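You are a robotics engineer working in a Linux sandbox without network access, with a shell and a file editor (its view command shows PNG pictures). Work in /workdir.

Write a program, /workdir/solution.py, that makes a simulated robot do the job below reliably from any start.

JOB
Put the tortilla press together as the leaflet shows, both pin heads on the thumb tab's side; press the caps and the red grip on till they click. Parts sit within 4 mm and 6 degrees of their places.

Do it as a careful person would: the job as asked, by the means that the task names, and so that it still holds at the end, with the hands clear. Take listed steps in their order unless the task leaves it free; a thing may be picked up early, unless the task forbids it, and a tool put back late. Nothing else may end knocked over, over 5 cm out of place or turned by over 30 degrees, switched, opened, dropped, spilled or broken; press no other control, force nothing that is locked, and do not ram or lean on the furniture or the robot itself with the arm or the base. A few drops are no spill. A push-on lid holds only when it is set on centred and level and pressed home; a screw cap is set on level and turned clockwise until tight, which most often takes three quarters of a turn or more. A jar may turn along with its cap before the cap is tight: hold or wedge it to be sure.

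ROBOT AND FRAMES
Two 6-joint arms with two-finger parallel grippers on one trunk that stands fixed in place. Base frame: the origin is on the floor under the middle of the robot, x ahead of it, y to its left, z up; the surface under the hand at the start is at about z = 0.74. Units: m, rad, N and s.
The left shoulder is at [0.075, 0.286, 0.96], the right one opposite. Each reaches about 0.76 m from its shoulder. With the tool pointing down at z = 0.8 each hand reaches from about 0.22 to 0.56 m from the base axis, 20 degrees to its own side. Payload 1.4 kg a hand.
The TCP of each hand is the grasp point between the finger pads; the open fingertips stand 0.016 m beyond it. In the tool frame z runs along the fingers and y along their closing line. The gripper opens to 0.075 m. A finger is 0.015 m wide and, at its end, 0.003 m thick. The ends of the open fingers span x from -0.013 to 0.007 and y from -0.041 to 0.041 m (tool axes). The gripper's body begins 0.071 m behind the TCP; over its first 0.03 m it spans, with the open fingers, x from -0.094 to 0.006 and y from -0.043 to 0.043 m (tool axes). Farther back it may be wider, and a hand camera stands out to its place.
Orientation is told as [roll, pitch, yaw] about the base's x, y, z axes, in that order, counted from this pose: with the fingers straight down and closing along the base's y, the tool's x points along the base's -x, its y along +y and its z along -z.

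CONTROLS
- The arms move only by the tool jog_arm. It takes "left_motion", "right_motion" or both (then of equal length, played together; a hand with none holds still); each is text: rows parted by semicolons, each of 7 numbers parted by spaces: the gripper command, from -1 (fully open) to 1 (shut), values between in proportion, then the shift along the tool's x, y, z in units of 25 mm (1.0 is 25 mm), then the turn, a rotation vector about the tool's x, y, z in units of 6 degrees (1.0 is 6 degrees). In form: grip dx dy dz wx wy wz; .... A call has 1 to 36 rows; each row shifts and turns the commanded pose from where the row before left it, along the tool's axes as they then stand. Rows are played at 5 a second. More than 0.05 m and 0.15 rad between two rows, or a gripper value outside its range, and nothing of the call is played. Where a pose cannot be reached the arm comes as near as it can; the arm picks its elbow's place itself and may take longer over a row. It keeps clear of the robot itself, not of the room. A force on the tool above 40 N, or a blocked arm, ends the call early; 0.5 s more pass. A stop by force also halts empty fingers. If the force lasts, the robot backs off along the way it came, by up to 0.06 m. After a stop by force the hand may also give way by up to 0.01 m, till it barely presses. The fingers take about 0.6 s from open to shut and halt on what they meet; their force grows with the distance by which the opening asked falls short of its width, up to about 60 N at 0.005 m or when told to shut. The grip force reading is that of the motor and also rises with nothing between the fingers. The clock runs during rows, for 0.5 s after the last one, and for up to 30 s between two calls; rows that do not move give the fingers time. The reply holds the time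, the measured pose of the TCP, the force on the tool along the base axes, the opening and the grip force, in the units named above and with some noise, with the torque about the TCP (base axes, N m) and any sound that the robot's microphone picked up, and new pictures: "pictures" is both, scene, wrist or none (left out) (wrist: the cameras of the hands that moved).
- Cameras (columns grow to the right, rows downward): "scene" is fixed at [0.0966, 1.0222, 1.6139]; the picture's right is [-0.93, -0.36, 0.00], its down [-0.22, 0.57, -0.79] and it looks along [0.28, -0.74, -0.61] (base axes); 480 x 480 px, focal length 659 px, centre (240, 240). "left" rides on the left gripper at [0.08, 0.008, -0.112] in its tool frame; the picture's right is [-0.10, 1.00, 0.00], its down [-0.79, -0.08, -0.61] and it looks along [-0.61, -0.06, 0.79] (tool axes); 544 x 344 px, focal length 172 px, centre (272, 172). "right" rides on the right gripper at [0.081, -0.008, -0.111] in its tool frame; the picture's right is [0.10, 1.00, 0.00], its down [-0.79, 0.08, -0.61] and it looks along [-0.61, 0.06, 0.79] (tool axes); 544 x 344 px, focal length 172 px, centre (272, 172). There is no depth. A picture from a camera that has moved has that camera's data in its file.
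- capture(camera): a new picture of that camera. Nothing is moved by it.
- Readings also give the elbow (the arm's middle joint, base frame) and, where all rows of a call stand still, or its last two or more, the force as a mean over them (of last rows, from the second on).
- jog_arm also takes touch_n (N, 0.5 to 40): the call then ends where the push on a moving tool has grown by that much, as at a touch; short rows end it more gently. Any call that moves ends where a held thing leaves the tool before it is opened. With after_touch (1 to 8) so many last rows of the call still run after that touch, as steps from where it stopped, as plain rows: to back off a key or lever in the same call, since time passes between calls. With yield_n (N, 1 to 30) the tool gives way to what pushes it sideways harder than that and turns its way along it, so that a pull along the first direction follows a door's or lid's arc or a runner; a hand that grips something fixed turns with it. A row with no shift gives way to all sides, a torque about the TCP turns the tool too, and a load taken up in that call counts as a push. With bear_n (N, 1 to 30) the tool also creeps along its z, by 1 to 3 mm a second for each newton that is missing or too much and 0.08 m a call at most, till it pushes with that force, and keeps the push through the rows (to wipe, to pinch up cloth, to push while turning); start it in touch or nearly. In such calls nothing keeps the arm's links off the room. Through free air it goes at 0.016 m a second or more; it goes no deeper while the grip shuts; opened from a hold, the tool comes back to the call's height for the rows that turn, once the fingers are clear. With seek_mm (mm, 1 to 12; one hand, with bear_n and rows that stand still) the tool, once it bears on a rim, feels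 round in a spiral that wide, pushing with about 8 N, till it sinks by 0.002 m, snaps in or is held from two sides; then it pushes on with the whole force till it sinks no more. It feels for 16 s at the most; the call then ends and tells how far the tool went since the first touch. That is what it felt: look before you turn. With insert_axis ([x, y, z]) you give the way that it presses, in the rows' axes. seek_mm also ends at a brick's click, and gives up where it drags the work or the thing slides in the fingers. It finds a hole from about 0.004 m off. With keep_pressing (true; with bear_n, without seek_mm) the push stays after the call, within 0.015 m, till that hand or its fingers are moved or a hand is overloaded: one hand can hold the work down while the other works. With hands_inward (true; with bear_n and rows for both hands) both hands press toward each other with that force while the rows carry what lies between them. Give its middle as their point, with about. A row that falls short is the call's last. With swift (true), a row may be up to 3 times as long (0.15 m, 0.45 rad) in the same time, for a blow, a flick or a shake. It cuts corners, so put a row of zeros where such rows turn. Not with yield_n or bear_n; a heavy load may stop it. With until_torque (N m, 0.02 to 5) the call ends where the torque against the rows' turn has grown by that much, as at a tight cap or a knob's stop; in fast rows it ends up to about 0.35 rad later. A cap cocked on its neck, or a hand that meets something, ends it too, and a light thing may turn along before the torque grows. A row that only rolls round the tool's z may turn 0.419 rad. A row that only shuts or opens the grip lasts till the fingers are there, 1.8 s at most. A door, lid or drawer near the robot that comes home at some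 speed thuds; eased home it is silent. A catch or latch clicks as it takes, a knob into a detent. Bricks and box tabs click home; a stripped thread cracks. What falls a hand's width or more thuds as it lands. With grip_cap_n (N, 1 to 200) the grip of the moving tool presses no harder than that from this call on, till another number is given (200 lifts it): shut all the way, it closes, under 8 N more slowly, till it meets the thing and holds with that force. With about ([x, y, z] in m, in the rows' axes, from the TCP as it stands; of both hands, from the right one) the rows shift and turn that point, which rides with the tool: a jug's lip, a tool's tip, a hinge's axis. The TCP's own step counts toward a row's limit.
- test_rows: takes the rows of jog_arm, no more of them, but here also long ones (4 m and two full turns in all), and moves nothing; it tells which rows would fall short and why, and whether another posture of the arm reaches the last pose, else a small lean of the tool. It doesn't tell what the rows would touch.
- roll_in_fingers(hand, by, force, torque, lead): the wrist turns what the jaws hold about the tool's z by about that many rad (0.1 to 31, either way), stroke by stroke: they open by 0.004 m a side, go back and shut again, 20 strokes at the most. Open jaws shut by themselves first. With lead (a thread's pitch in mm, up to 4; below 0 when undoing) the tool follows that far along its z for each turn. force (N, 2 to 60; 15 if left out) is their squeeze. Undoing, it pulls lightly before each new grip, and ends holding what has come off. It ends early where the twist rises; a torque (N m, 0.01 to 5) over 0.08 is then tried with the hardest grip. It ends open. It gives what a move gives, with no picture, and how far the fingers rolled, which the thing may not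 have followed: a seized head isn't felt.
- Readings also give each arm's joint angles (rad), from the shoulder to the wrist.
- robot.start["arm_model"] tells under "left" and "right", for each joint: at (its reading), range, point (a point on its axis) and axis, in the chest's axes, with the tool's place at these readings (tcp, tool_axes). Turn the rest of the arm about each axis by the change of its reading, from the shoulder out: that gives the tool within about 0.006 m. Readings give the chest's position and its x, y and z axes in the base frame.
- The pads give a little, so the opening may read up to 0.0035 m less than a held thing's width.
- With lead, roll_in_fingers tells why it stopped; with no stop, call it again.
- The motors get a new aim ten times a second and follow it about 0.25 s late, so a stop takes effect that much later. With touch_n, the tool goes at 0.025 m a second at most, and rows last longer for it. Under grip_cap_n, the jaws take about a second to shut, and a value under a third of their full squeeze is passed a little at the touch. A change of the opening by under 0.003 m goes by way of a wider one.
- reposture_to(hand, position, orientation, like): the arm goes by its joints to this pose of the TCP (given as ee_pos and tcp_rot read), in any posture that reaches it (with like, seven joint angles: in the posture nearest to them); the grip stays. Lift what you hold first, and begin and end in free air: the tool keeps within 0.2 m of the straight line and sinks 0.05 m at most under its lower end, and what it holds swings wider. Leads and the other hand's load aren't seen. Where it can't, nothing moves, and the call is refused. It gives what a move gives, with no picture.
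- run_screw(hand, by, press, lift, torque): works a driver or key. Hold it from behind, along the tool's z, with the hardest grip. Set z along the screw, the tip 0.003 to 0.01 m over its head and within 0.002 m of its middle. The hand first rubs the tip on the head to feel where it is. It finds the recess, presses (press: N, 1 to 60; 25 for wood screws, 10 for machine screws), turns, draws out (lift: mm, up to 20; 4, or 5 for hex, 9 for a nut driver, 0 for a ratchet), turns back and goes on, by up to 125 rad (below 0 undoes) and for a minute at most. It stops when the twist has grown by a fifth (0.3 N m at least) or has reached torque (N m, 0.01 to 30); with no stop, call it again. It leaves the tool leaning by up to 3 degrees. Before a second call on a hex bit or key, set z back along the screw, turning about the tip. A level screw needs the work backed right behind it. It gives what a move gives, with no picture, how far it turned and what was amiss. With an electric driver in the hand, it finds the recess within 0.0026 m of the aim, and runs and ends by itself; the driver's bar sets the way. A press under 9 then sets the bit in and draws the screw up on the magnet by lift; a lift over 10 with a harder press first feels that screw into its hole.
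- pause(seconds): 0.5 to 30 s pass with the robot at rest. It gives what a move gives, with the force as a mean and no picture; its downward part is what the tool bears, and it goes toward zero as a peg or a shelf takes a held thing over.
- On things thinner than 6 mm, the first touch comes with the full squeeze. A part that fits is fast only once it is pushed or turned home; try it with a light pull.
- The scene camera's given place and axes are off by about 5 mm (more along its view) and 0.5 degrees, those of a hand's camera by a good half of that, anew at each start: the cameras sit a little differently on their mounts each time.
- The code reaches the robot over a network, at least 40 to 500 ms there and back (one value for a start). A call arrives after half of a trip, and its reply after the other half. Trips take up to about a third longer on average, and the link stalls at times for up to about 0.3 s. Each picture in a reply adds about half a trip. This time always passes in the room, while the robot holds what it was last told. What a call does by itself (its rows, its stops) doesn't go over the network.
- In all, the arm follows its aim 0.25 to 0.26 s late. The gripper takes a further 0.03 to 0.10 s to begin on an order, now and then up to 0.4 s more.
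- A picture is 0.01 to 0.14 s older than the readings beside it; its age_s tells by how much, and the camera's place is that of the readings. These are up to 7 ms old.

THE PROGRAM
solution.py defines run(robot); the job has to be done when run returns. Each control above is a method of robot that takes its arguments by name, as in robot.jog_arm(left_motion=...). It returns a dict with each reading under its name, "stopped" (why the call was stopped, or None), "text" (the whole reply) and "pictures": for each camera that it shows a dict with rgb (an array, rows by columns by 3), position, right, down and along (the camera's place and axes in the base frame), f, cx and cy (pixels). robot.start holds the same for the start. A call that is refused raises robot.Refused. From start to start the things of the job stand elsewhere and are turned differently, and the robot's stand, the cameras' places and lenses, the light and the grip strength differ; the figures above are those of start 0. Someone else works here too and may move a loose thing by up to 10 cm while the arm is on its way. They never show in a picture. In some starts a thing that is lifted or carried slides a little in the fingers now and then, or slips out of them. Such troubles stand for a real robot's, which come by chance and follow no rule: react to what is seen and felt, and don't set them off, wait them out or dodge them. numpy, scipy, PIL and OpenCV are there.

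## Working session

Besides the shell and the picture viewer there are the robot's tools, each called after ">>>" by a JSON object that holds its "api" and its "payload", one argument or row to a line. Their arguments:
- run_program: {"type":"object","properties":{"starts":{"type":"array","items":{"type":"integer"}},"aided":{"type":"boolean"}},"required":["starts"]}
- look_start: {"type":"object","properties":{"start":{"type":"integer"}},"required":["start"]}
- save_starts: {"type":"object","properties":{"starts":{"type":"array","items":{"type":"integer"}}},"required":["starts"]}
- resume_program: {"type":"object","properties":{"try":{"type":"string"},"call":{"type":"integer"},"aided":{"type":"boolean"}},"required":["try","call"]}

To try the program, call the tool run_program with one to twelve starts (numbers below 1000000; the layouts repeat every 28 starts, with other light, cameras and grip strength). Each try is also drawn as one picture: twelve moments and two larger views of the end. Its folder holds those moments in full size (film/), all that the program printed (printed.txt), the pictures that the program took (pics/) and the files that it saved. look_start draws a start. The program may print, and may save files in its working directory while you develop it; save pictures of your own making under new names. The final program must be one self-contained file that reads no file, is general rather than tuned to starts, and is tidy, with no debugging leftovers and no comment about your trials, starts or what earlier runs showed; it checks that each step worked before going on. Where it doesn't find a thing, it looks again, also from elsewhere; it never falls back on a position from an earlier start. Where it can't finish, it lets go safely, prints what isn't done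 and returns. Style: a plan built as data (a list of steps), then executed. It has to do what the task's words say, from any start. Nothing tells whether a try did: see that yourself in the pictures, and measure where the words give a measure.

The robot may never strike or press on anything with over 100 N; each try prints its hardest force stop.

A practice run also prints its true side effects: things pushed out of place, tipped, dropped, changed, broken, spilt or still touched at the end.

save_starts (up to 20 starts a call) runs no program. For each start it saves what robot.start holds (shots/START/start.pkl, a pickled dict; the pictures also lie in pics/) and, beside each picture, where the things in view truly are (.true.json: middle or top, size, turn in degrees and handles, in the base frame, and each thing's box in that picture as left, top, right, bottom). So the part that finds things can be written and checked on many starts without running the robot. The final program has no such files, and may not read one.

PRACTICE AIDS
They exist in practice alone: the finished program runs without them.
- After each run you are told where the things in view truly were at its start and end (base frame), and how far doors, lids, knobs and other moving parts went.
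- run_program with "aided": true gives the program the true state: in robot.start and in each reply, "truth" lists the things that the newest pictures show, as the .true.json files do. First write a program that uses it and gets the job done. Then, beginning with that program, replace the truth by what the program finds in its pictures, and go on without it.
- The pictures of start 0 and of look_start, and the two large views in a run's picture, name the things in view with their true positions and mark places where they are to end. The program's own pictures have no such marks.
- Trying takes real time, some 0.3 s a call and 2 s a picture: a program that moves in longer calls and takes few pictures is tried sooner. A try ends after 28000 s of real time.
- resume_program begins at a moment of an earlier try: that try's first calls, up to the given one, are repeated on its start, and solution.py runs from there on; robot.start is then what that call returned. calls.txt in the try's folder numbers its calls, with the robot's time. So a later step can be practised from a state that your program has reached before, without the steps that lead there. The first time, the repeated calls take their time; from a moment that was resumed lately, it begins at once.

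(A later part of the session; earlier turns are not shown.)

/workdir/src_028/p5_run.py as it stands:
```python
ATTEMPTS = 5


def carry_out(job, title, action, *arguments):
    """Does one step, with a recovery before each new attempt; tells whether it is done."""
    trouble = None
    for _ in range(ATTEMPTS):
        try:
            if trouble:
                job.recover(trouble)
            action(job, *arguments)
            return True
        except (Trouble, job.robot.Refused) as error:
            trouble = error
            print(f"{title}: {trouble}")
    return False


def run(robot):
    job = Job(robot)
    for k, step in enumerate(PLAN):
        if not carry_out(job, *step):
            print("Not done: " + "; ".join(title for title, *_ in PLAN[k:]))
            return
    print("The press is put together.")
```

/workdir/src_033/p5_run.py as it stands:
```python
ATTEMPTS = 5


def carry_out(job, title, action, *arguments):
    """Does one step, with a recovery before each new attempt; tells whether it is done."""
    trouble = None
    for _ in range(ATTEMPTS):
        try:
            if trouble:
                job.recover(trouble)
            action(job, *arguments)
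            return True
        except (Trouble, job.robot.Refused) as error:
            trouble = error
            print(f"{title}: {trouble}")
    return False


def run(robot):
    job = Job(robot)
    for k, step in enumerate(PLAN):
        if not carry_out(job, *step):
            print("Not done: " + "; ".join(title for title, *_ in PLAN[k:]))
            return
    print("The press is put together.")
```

```bash
cd /workdir && wc -l src/*.py && cat src/p4_job.py
```

```text
  276 src/p1_shapes.py
  477 src/p2_vision.py
  365 src/p3_arm.py
  574 src/p4_job.py
   43 src/p5_run.py
 1735 total


# ---------------------------------------------------------------- the press

THINGS = {"base": "base", "lid": "lid", "lever": "lever", "far pin": "pin", "near pin": "pin",
          "far cap": "cap", "near cap": "cap", "grip": "grip"}

# Heights (mm over the table) of each kind of part on its board.
HEIGHTS = {"base": 0, "lid": 15.5, "lever": 27, "pin": 16.7, "cap": 17, "grip": 19}

# Where each part ends, in the base's frame.
PLACES = {"lid": mm(0.3, 0, 20.1), "lever": mm(PIVOT[0], 0, PIVOT[1]),
          "grip": mm(PIVOT[0] + 140.2, 0, PIVOT[1] - 0.4) @ degrees(z=-90) @ degrees(y=20)}
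for end, (hole_x, hole_z) in (("far", HINGE), ("near", PIVOT)):
    PLACES[end + " pin"], PLACES[end + " cap"] = mm(hole_x, -EAR_OUT - 12, hole_z), mm(hole_x, EAR_OUT + 2.3, hole_z)

# How a small part goes on: the sense along its y, its leading point, and how far (mm) before its place it meets.
Way = namedtuple("Way", "sense point depth")
WAYS = {"pin": Way(1, (0, 87 * MM, 0), 75), "cap": Way(-1, (0, 0, 0), 9), "grip": Way(-1, (0, 0, 0), 54.2)}

# A knuckle: the middle of its underside and its hole (in the part's frame), how deep it lies in the fork, at
# which x it comes down (the lid's has to clear a stop), and from where the right hand watches.
Knuckle = namedtuple("Knuckle", "foot hole depth x view")
KNUCKLES = {"lid": Knuckle(mm(97, 0, 0), mm(97.2, 0, 9.9), 24.6, -3, tool_at(140, -140, 80, 0, -20, 0)),
            "lever": Knuckle(mm(0, 0, -11), mm(), 25.8, 0, tool_at(85, -121, 72, 15, 0, 32))}

Misfit = namedtuple("Misfit", "x y z roll pitch yaw")  # mm and degrees

# From where the left hand watches a part that the right hand puts on.
VIEWS = {"far pin": tool_at(72, 68, 85, 2, -50, 0), "near pin": tool_at(50, -53, 101, 0, -55, -90),
         "grip": tool_at(140, 90, 85, 0, -45, -90)}

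# A grasp: the hand, its poses on the level part and the angles by which it may lean round a round part (the
# first in reach are taken), the opening before and with the part (mm), and the part's weight (N).
Grasp = namedtuple("Grasp", "hand poses leans opening width weight")
GRASPS = {
    "base": Grasp("left", [tool_at(-97, 0, 64, 0, pitch, 0) for pitch in (-8, -14, -22, -30)], [0], 75, 61.5, 0),
    "base's lever": Grasp("left", [tool_at(-32, 0, 66, 0, pitch, 0) for pitch in (-12, -25)], [0], 36, 15, 0),
    "lid": Grasp("left", [tool_at(8, 0, 27, 0, pitch, 0) for pitch in (-15, -20, -25)], [0], 36, 15.5, 5.5),
    "lever": Grasp("left", [tool_at(65, 0, 9.5, 0, pitch, 0) for pitch in (-12, -18)], [0], 36, 15, 1.7),
    "pin": Grasp("right", [tool_at(0, 27, 0, 0, -25, 90) @ mm(z=-10)], [0, 8, 16, 24], 26, 7, 0),
    "cap": Grasp("right", [tool_at(0, 7.5, 0, 0, pitch, 0) @ mm(z=pitch / 16 - 8.8) for pitch in (-20, -28, -36, -44)], [0], 32, 15, 0),
    "cap's sides": Grasp("left", [tool_at(0, 18.5, 12, 0, -33, -90)], [0], 36, 17, 0),
    "grip": Grasp("right", [tool_at(0, 10, 0, 0, -20, 90) @ mm(z=-12)], [10, 15, 20, 25, 30, 35], 38, 21, 0),
}

FINGERTIPS = np.array([0, 0, 16 * MM])
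ON_PIN_HEAD = tool_at(0, -17, 6, 0, -42, 90)
HAND_OVER = mm(22, 45, 36.4)  # between two ribs of the lid, where a cap cannot roll away
WORK_X, WORK_Y = 0.345, 0.055  # with the base here, and no farther to a side, both hands reach every hole
PARKED = {hand: tool_at(300, 430 * SIDE[hand], 930, 0, -15, 0) for hand in HANDS}
LOOKOUTS = [(460, 220), (440, 60), (300, 150), (420, 380), (290, 350)]  # x, and y to the hand's side

ON_TABLE = spread_of(4, 4, 0.2, 0.05, 0.05, 2)
ON_BOARD = spread_of(3, 3, 0.4, 0.2, 0.2, 4)
ON_LID = spread_of(3, 3, 0.3, 0.1, 0, 4)
ANYHOW = spread_of(3, 3, 5, 3, 3, 4)
IN_FINGERS = spread_of(1.5, 0, 1.5, 0, 2.5, 0)  # in the tool's axes
ACROSS_FINGERS = spread_of(0, 0.5, 0, 0.25, 0, 0.25)
IN_FORK = spread_of(1.5, 0.8, 0.5, 0.4, 0.4, 1.2)
ON_AXIS = spread_of(0.3, 1.5, 0.3, 0.4, 0, 0.4)


def other(hand):
    return HANDS[hand == "left"]


def short_of(name, way):
    """A small part's pose in the base's frame, so many mm before its place."""
    return PLACES[name] @ mm(y=-WAYS[THINGS[name]].sense * way)


class Job(Rig):
    """The steps of the job. Each one begins from whatever state an earlier attempt has left."""

    def __init__(self, robot):
        super().__init__(robot, THINGS)
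        self.done, self.berth = set(), 0
        self.ways_out, self.last_places, self.taken_from = {}, {}, {}

    # ---- what is known

    def on_base(self, T):
        return self.world.pose("base") @ T

    def holder(self, name):
        return next((hand for hand, hold in self.held.items() if hold.name == name), None)

    def is_on_base(self, name):
        return self.world.frames[name].known and self.world.frames[name].parent == "base"

    def is_on_lid(self, name):
        """Whether a cap lies where one hand leaves it for the other."""
        return THINGS[name] == "cap" and norm(self.world.pose(name, "base")[:3, 3] - HAND_OVER[:3, 3]) < 0.04

    def carrying(self, name, T):
        """The pose of the hand that holds a part at a pose in the base's frame."""
        return self.on_base(T) @ inv(self.world.pose(name, self.holder(name)))

    def way_left(self, name):
        """How many mm a small part still has to go."""
        return -WAYS[THINGS[name]].sense * (inv(PLACES[name]) @ self.world.pose(name, "base"))[1, 3] / MM

    def misfit(self, name):
        """How a knuckle's hole lies off its place in the fork."""
        hole = KNUCKLES[name].hole
        return Misfit(*twist_of(inv(PLACES[name] @ hole) @ self.world.pose(name, "base") @ hole) / np.repeat([MM, DEG], 3))

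    # ---- finding

    def forget(self, name):
        frame = self.world.frames[name]
        self.last_places[name] = self.world.pose(name), frame.freedom, "base" if frame.parent == "base" else None
        frame.known = False

    def picture_from_above(self, hand):
        picture = self.picture(hand)
        if self.arms[hand].gap > 0.07:
            self.calibrate(picture)
        self.world.fit([picture], THINGS)
        return picture

    def search(self, picture, name):
        """Looks for a part where it was last, then on the boards and the table, then on the base."""
        world, kind, last = self.world, THINGS[name], self.last_places.get(name)
        if last and world.confirm(picture, name, *last):
            return
        yaws = np.array([-1, 1]) * (84 if kind in ("cap", "grip") else 180) * DEG + (heading(last[0]) if last else 0)
        guesses = [(0, ON_TABLE)] if kind == "base" else [(0, ON_BOARD)] * (not last) + [(-4, ANYHOW), (16, ANYHOW)]
        for rise, spread in guesses:
            if not world.knows(name):
                world.find(picture, name, TABLE + (HEIGHTS[kind] + rise) * MM, yaws, spread)

    def locate(self, name):
        """Looks for a part whose place is not known, from one lookout after the other."""
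        near = self.last_places[name][0] if name in self.last_places else mm(520, 200 * SIDE[GRASPS[THINGS[name]].hand])
        near = apply(near, self.world.frames[name].shape.middle) / MM
        lookouts = [(hand, tool_at(x, y * SIDE[hand], 960, 0, -10, 0)) for x, y in LOOKOUTS for hand in HANDS]
        lookouts += [(hand, tool_at(max(290, near[0] - 30), near[1] + y, 915, 0, -10, 0)) for y in (50, -50) for hand in HANDS
                     if SIDE[hand] * (near[1] + y) > -50]
        lookouts.sort(key=lambda item: norm(item[1][:2, 3] - near[:2] * MM + [0.03, 0]) + (item[0] in self.held))
        for hand, lookout in lookouts:
            if not self.world.knows(name) and self.joints_for(hand, lookout) is not None:
                self.park(other(hand))
                self.travel(hand, lookout)
                self.search(self.picture_from_above(hand), name)
        if not self.world.knows(name):
            raise Trouble(f"the {name} is not to be found")

    def survey(self):
        """Finds the parts as they are laid out. The pin that lies nearer goes first, as it is in the way."""
        world, (x, y) = self.world, LOOKOUTS[0]
        for hand in sorted(HANDS, key=lambda hand: -SIDE[hand] * world.pose(hand)[1, 3]):
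            self.reposture(hand, tool_at(x, y * SIDE[hand], 960, 0, -10, 0))
        for hand in HANDS:
            picture = self.picture_from_above(hand)
            for name, kind in THINGS.items():
                if not world.knows(name) and (name == "base" or GRASPS[kind].hand == hand):
                    world.find(picture, name, TABLE + HEIGHTS[kind] * MM, (-30 * DEG, 30 * DEG),
                               ON_TABLE if kind == "base" else ON_BOARD)
        if world.knows("near pin") and world.middle("near pin")[0] < world.middle("far pin")[0]:
            world.frames["near pin"], world.frames["far pin"] = world.frames["far pin"], world.frames["near pin"]

    # ---- taking and leaving

    def park(self, hand):
        if self.miss(hand, PARKED[hand]) > 60:
            self.travel(hand, PARKED[hand])
            if hand not in self.held:
                self.reposture(hand, PARKED[hand])

    def watch_from(self, hand, view, *names):
        """Brings a hand that has nothing else to do to where its camera sees the work on the base."""
        self.open_to(hand, 0)
        self.travel(hand, self.on_base(mm(y=SIDE[hand] * self.berth) @ view))
        self.look([hand], "base", *names)

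    def grasp(self, name, grasp):
< truncated lines 223-286 >
...    self.open_to(hand, min(75, max(34, gap / MM + 19)))

    def put_back(self, hand):
        """Lays what a hand holds down where it was taken from; the base stays where it stands."""
        world, name = self.world, self.held[hand].name
        if name == "base":
            T = world.pose(name)
            self.release(name, shift(z=TABLE - T[2, 3]) @ levelled(T), ON_TABLE)
            world.loosen(name, 1.5 * ON_TABLE)
            world.loosen(hand, World.HAND_SPREAD)
        else:
            self.park(other(hand))
            goal = self.taken_from[name] @ inv(world.pose(name, hand))
            self.travel(hand, mm(z=30) @ goal)
            self.glide(hand, mm(z=-2) @ goal, step=4)
            self.trim(hand, mm(z=-2) @ goal, 3, nudges=3)
            self.release(name, levelled(self.taken_from[name]), ANYHOW)
        self.withdraw(hand)

    def withdraw(self, hand):
        """Takes a hand back along the way that it came in, and up."""
        if hand in self.ways_out:
            out = shift(*self.ways_out.pop(hand)) @ self.world.pose(hand)
            for push in (2, 7):
                if self.miss(hand, out) > 10:
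                    self.glide(hand, out, step=6, push=push)
        self.rise(hand)

    def bring(self, name, T, look, tolerance, point=(0, 0, 0), **options):
        """Steers a held part to a pose in the base's frame, minding this point of it most."""
        hand = self.holder(name)
        return self.steer(hand, lambda: self.carrying(name, T), look, tolerance,
                          apply(self.world.pose(name, hand), point), **options)

    def feed_part(self, name, end, enough, hands):
        """Lines a held small part up before its hole or shaft, and slides it on till `end` mm are left."""
        hand, way, world = self.holder(name), WAYS[THINGS[name]], self.world

        def look():
            self.look(hands, name, "base")

        def look_in_touch():
            world.loosen(name, 0.15 * world.frames[name].freedom)
            world.loosen("base", 0.1 * ON_TABLE)
            look()

        def line(left):
            return self.carrying(name, short_of(name, left))

        world.loosen(name, 0.6 * world.frames[name].freedom)
        look()
        self.bring(name, short_of(name, way.depth + 11), look, 1.8, way.point, step=6, rounds=2)
        self.ways_out[hand] = (self.on_base(short_of(name, way.depth + 18)) - self.on_base(short_of(name, end)))[:3, 3]
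        point = apply(world.pose(name, hand), way.point)
        self.enter(hand, line, point, way.depth, look_in_touch)
        if self.way_left(name) < way.depth - 3:
            self.feed(hand, line, point, end, look_in_touch)
        if self.way_left(name) > enough:
            raise Stuck(name, self.way_left(name))

    def press_on(self, name, hands, against=None):
        """Slides a cap or the grip on and presses ever harder till it clicks; the other hand may press back as hard.

        Where no click is heard, a light pull tells whether the part is fast.
        """
        hand, clicks = self.holder(name), self.clicks
        axis = self.on_base(PLACES[name])[:3, 1] * WAYS[THINGS[name]].sense
        self.feed_part(name, 2.5, 6 if against else 10, hands)
        for _ in range(12):
            if self.clicks > clicks or max(arm.stretch() for arm in self.arms.values()) > 85:
                break
            if against:
                self.lean(against, -1.5 * axis, FINGERTIPS)
            self.lean(hand, 1.5 * axis, self.world.pose(name, hand)[:3, 3])
        self.relax(*HANDS if against else [hand])
        if self.clicks == clicks:
            self.glide(hand, shift(*-0.01 * axis) @ self.world.pose(hand), step=3, push=2)
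            self.world.loosen("base", ON_TABLE)
            self.look(hands, name, "base")
            if self.way_left(name) > 1.5:
                raise Trouble(f"the {name} does not click")
        self.release(name, self.on_base(PLACES[name]), ON_AXIS, "base")

    def check_place(self, name, hands):
        self.look(hands, name, "base")
        if self.way_left(name) > 3:
            raise Stuck(name, self.way_left(name))

    # ---- the steps

    def drag(self, name, goal):
        """Slides the base towards a goal with the hand on its side, as far as that hand may go."""
        world, start = self.world, self.world.pose(name)
        hand = "left" if start[1, 3] > 0 else "right"
        if hand in self.held:
            self.put_back(hand)
        self.park(other(hand))
        self.grasp(name, GRASPS["base's lever" if self.is_on_base("near pin") else name]._replace(hand=hand))
        self.look([hand], name)
        ends = [between(start, goal, share) @ inv(world.pose(name, hand)) for share in np.arange(1, 0, -0.1)]
        end = next((T for T in ends if self.can_stand(hand, T)), ends[-1])
        for _ in range(4):
            self.glide(hand, end, step=10, push=10)
            if self.miss(hand, end, world.pose(name, hand)[:3, 3]) < 10:
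                break
        self.put_back(hand)
        self.look([hand], name)

    def draw_base(self, name):
        """Brings the base to where both hands reach all of it, but not right up to a board."""
        self.locate(name)
        y = self.world.pose(name)[1, 3]
        goal = shift(WORK_X, np.clip(np.clip(0, y - 0.04, y + 0.04), -WORK_Y, WORK_Y), TABLE)
        for _ in range(4):
            if norm(twist_of(inv(goal) @ self.world.pose(name)) * [1, 0.3, 0, 0, 0, 0.15]) < 0.032:
                return
            self.drag(name, goal)
        raise Trouble("the base has not come along")

    def enter_fork(self, name):
        """Brings the knuckle of the lid or the lever down between the cheeks of its fork."""
        knuckle, world = KNUCKLES[name], self.world

        def place(y, z, roll=0):
            return PLACES[name] @ knuckle.foot @ mm(knuckle.x, y, knuckle.depth + z) @ degrees(x=roll) @ inv(knuckle.foot)

        def look():
            self.look(HANDS, name, "base")

        self.travel("left", self.carrying(name, place(0, 40)))
        world.loosen(name, 0.6 * world.frames[name].freedom)
        look()
        # The knuckle has under a millimetre to spare: rolled, one corner enters first and slides to the fork's cheek.
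        self.bring(name, place(-5, 12, -10), look, 1.7, knuckle.hole[:3, 3], step=6)
        for y, z, roll in ((-5, -2.6, -10), (2, -3.6, -10), (1, -13, 0)):
            self.glide("left", self.carrying(name, place(y, z, roll)), step=3)
            look()
        if self.misfit(name).z > knuckle.depth - 6:
            raise Trouble(f"the {name}'s knuckle rests on the fork")

    def line_up(self, name):
        """Lowers a knuckle in its fork till the part rests, and slides it till the holes are in line."""
        knuckle, world = KNUCKLES[name], self.world

        def look():
            world.catch_up()
            world.assume((adjoint(inv(knuckle.hole)) @ world.relative_sway(name, "base"))[1], self.misfit(name).y * MM, 0.6 * MM)
            self.look(HANDS, name, "base")
            return self.misfit(name)

        def place(x, y, z, roll=0.0, pitch=0.0):
            return self.carrying(name, PLACES[name] @ knuckle.hole @ mm(x, y, z) @ degrees(roll, pitch) @ inv(knuckle.hole))

        off, point = self.misfit(name), apply(world.pose(name, "left"), knuckle.hole[:3, 3])
        for _ in range(3):
            if off.z < 3:
                break
            if off.x > knuckle.x + 2:
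                self.trim("left", place(knuckle.x, 0, max(off.z, 9)), 1.2, point)
            self.glide("left", place(knuckle.x, 0, -3), step=2.5)
            off = look()
        self.relax("left")
        self.bear("left", 0.7 * GRASPS[name].weight)
        for k in range(8):
            off = look()
            if off.z > 3 or abs(off.x) < 0.6 + 0.05 * k and abs(off.yaw) < 0.5 + 0.05 * k:
                break
            self.trim("left", place(0, off.y, off.z, off.roll, off.pitch), 0.4, point, nudges=3)

    def seat(self, name):
        """Lays the lid or the lever down with its knuckle in its fork and the holes in line."""
        knuckle, world, grasp = KNUCKLES[name], self.world, GRASPS[name]
        self.locate(name)
        if self.is_on_base(name) and self.misfit(name).z < 3 and abs(self.misfit(name).y) < 4:
            self.grasp(name, grasp)
        else:
            self.pick(name, grasp)
        self.watch_from("right", knuckle.view)
        if norm(self.misfit(name)[:3]) > 12:
            self.enter_fork(name)
        self.line_up(name)
        self.release(name, world.pose(name), IN_FORK, "base")
        self.withdraw("left")
        self.look(HANDS, name, "base")
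        off = self.misfit(name)
        if abs(off.x) > 1.8 or abs(off.z) > 2.5 or abs(off.yaw) > 1.2:
            raise Trouble(f"the {name}'s hole is not in line with the fork's")

    def push_pin(self, pin, in_sight):
        """Pushes a pin home with the right hand's fingertips, which stay on its head."""
        world = self.world

        def line(way):
            return self.on_base(short_of(pin, way)) @ ON_PIN_HEAD

        def look():
            self.look(HANDS, *[pin] * in_sight, "base")

        def look_in_touch():
            ahead = (inv(line(0)) @ world.pose("right"))[:3, 3] @ ON_PIN_HEAD[1, :3] / MM
            world.put(pin, self.on_base(short_of(pin, max(0, min(self.way_left(pin), -ahead)))), ON_AXIS, "base")
            world.loosen("base", 0.2 * ON_TABLE)
            look()

        self.ways_out["right"] = -0.02 * self.on_base(PLACES[pin])[:3, 1]
        self.steer("right", lambda: line(self.way_left(pin) + 6), look, 1.6, FINGERTIPS, rounds=2)
        self.feed("right", line, FINGERTIPS, -0.5, look_in_touch)
        if self.way_left(pin) > 2.5:
            raise Stuck(pin, self.way_left(pin))

    def face_pin(self, pin):
        """Brings the right hand's nearly shut fingers behind a pin's head."""
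        self.open_to("right", 4)
        self.travel("right", mm(z=30) @ self.on_base(short_of(pin, self.way_left(pin) + 25)) @ ON_PIN_HEAD)
        self.world.loosen(pin, ON_AXIS)
        self.look(["right"], pin, "base")
        self.glide("right", self.on_base(short_of(pin, self.way_left(pin) + 10)) @ ON_PIN_HEAD, step=8)
        self.look(["right"], "base")

    def fit_pin(self, pin, hinged):
        """Slides a pin half way in by its shaft, then pushes it home by its head."""
        self.locate(pin)
        if not self.is_on_base(pin):
            self.pick(pin, GRASPS["pin"])
        self.watch_from("left", VIEWS[pin], hinged)
        if self.holder(pin):
            self.travel("right", self.carrying(pin, mm(z=20) @ short_of(pin, 92)))
            try:
                self.feed_part(pin, 37, 54, HANDS)
            except Stuck as stuck:
                if stuck.way < WAYS["pin"].depth - 5:  # through the fork's cheek, but not into the knuckle
                    self.done.discard(hinged)
                raise
            self.release(pin, self.on_base(short_of(pin, self.way_left(pin))), ON_AXIS, "base")
            self.ways_out.pop("right")
            self.glide("right", self.on_base(short_of(pin, self.way_left(pin) + 14)) @ ON_PIN_HEAD, step=8)
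            self.look(HANDS, pin, "base")
            self.open_to("right", 4)
        else:
            self.face_pin(pin)
        self.push_pin(pin, in_sight=True)
        self.relax("right")
        self.withdraw("right")

    def hand_over(self, cap):
        """The right hand lays a cap on the lid, where the left hand reaches it."""
        def look():
            self.look(["right"], cap, "base")

        def place(z):
            return mm(z=z) @ HAND_OVER @ degrees(x=5)

        self.park("left")
        self.pick(cap, GRASPS["cap"])
        self.travel("right", self.carrying(cap, place(50)))
        look()
        self.bring(cap, place(12), look, 2.5, rounds=2)
        self.bring(cap, place(-0.5), look, 3, step=3, rounds=1)
        T = self.world.pose(cap, "base")
        self.release(cap, self.on_base(levelled(shift(z=HAND_OVER[2, 3] - T[2, 3]) @ T)), ON_LID)
        self.withdraw("right")
        look()

    def fit_cap(self, cap, pin):
        """The left hand presses a cap on while the right hand backs the pin's head."""
        self.locate(cap)
        if not self.is_on_base(cap):
            if self.holder(cap) != "left":
                if self.holder(cap) or not self.is_on_lid(cap):
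                    self.hand_over(cap)
                self.park("right")
                self.pick(cap, GRASPS["cap's sides"])
            self.travel("left", self.carrying(cap, mm(z=20) @ short_of(cap, 38)))
            self.look(["left"], cap, "base")
            self.face_pin(pin)
            self.push_pin(pin, in_sight=False)
            self.lean("right", 2 * self.on_base(PLACES[pin])[:3, 1], FINGERTIPS)
            self.press_on(cap, ["left"], against="right")
            for hand in HANDS:
                self.withdraw(hand)
        self.check_place(cap, ["left"])

    def fit_grip(self, grip):
        """Pushes the red grip on to the lever's round end."""
        self.locate(grip)
        if not self.is_on_base(grip):
            self.park("left")
            self.pick(grip, GRASPS[grip])
            self.watch_from("left", VIEWS[grip], "lever")
            self.travel("right", self.carrying(grip, mm(z=25) @ short_of(grip, 72)))
            self.press_on(grip, HANDS)
            self.ways_out.pop("right")
            self.withdraw("right")
        self.check_place(grip, HANDS)

    def clear_hands(self):
        for hand in HANDS:
            self.park(hand)

    # ---- when something went wrong

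    def free_hands(self):
        """Brings both hands out into free air."""
        if self.holder("base"):
            self.put_back(self.holder("base"))
        self.relax(*self.ways_out)
        for hand in HANDS:
            self.withdraw(hand)

    def recover(self, trouble, start_anew):
        """Frees the hands, puts back what has to be taken anew, and looks for what was lost from sight."""
        if isinstance(trouble, Slipped):
            del self.held[trouble.hand]
            self.forget(trouble.name)
            self.relax(trouble.hand)
        if isinstance(trouble, NotSeen) and not self.holder(trouble.name):
            self.forget(trouble.name)
        if isinstance(trouble, Crowded):
            hand, self.berth = other(trouble.hand), self.berth + 12
            self.glide(hand, mm(y=30 * SIDE[hand]) @ self.world.pose(hand))
        self.free_hands()
        for hand in list(self.held) if start_anew or isinstance(trouble, Askew) else []:
            self.put_back(hand)
        for name in THINGS:
            if name in self.done and not self.world.frames[name].known:
                self.locate(name)
                if not self.is_on_base(name):
                    self.done.discard(name)

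    def give_up(self, trouble):
        self.done.clear()
        self.recover(trouble, start_anew=True)
        self.clear_hands()
```

```bash
cd /workdir && sed -n 138,212p src/p4_job.py && cat src/p5_run.py
```

```text
        lookouts = [(hand, tool_at(x, y * SIDE[hand], 960, 0, -10, 0)) for x, y in LOOKOUTS for hand in HANDS]
        lookouts += [(hand, tool_at(max(290, near[0] - 30), near[1] + y, 915, 0, -10, 0)) for y in (50, -50) for hand in HANDS
                     if SIDE[hand] * (near[1] + y) > -50]
        lookouts.sort(key=lambda item: norm(item[1][:2, 3] - near[:2] * MM + [0.03, 0]) + (item[0] in self.held))
        for hand, lookout in lookouts:
            if not self.world.knows(name) and self.joints_for(hand, lookout) is not None:
                self.park(other(hand))
                self.travel(hand, lookout)
                self.search(self.picture_from_above(hand), name)
        if not self.world.knows(name):
            raise Trouble(f"the {name} is not to be found")

    def survey(self):
        """Finds the parts as they are laid out. The pin that lies nearer goes first, as it is in the way."""
        world, (x, y) = self.world, LOOKOUTS[0]
        for hand in sorted(HANDS, key=lambda hand: -SIDE[hand] * world.pose(hand)[1, 3]):
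            self.reposture(hand, tool_at(x, y * SIDE[hand], 960, 0, -10, 0))
        for hand in HANDS:
            picture = self.picture_from_above(hand)
            for name, kind in THINGS.items():
                if not world.knows(name) and (name == "base" or GRASPS[kind].hand == hand):
                    world.find(picture, name, TABLE + HEIGHTS[kind] * MM, (-30 * DEG, 30 * DEG),
                               ON_TABLE if kind == "base" else ON_BOARD)
        if world.knows("near pin") and world.middle("near pin")[0] < world.middle("far pin")[0]:
            world.frames["near pin"], world.frames["far pin"] = world.frames["far pin"], world.frames["near pin"]

    # ---- taking and leaving

    def park(self, hand):
        if self.miss(hand, PARKED[hand]) > 60:
            self.travel(hand, PARKED[hand])
            if hand not in self.held:
                self.reposture(hand, PARKED[hand])

    def watch_from(self, hand, view, *names):
        """Brings a hand that has nothing else to do to where its camera sees the work on the base."""
        self.open_to(hand, 0)
        self.travel(hand, self.on_base(mm(y=SIDE[hand] * self.berth) @ view))
        self.look([hand], "base", *names)

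    def grasp(self, name, grasp):
        """Shuts the fingers on a part where it lies."""
        hand, world = grasp.hand, self.world
        self.locate(name)
        for spare, hold, lean in product((20, 5), grasp.poses, [degrees(y=-angle) for angle in grasp.leans]):
            if all(self.can_stand(hand, mm(x, 0, z) @ world.pose(name) @ lean @ hold) for x in (0, spare) for z in (0, 70)):
                break
        else:
            raise Trouble(f"the {name} is out of reach")

        def target(height):
            return lambda: mm(z=height) @ world.pose(name) @ lean @ hold

        def look():
            self.look([hand], *([name, "base"] if self.is_on_lid(name) else [name]))

        self.travel(hand, target(70)())
        self.open_to(hand, grasp.opening)
        world.loosen(name, world.frames[name].freedom)
        look()
        self.steer(hand, target(35 if name == "base" else 24), look, 3.5, rounds=2)
        if self.steer(hand, target(0), look, 3 if name == "base" else 1.7, step=6, rounds=2) > 4.5:
            raise Trouble(f"the fingers do not get round the {name}")
        before = world.pose(hand)
        self.open_to(hand, 0)
        before = between(before, world.pose(hand), 0.5)
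        if abs(self.arms[hand].gap / MM - grasp.width) > 3.5:
            self.open_to(hand, grasp.opening)
            raise Trouble(f"the {name} is not between the fingers")
        if not self.is_on_base(name):
            self.taken_from[name] = world.pose(name) @ lean
        # The flat fingers centre the part and turn it into their plane; within that plane it stays as it lay.
        in_hand = twist(twist_of(inv(before) @ target(0)()) * [1, 0, 1, 0, 1, 0]) @ inv(hold)
        at_pads = adjoint(inv(in_hand) @ mm(z=10))
        at_pads[4] *= THINGS[name] not in WAYS


Step = namedtuple("Step", "name title action parts")
PLAN = [
    Step("survey", "find the parts", Job.survey, []),
    Step("base", "draw the base within reach", Job.draw_base, ["base"]),
    Step("lid", "lay the lid into the low fork", Job.seat, ["lid"]),
    Step("far pin", "push the far pin through from the thumb tab's side", Job.fit_pin, ["far pin", "lid"]),
    Step("far cap", "press the far cap on", Job.fit_cap, ["far cap", "far pin"]),
    Step("lever", "lay the lever into the tall fork", Job.seat, ["lever"]),
    Step("near pin", "push the near pin through from the thumb tab's side", Job.fit_pin, ["near pin", "lever"]),
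    Step("near cap", "press the near cap on", Job.fit_cap, ["near cap", "near pin"]),
    Step("grip", "press the red grip on", Job.fit_grip, ["grip"]),
    Step("clear", "take the hands clear", Job.clear_hands, []),
]
ATTEMPTS = 7


def steps_left(job):
    return [step for step in PLAN if step.name not in job.done]


def run(robot):
    job, step, trouble, failures = Job(robot), PLAN[0], None, Counter()
    while steps_left(job) and failures[step.name] < ATTEMPTS:
        try:
            if trouble:
                job.recover(trouble, start_anew=failures[step.name] % 3 == 0)
            step, trouble = steps_left(job)[0], None
            step.action(job, *step.parts)
            job.done.add(step.name)
        except (Trouble, robot.Refused) as error:
            trouble = error
            failures[step.name] += 1
            print(f"{step.title}: {trouble}")
    if not steps_left(job):
        print("The press is put together.")
        return
    print("Not done: " + "; ".join(step.title for step in steps_left(job)))
    try:
        job.give_up(trouble)
    except (Trouble, robot.Refused) as error:
        print(f"The hands are not clear: {error}")
```

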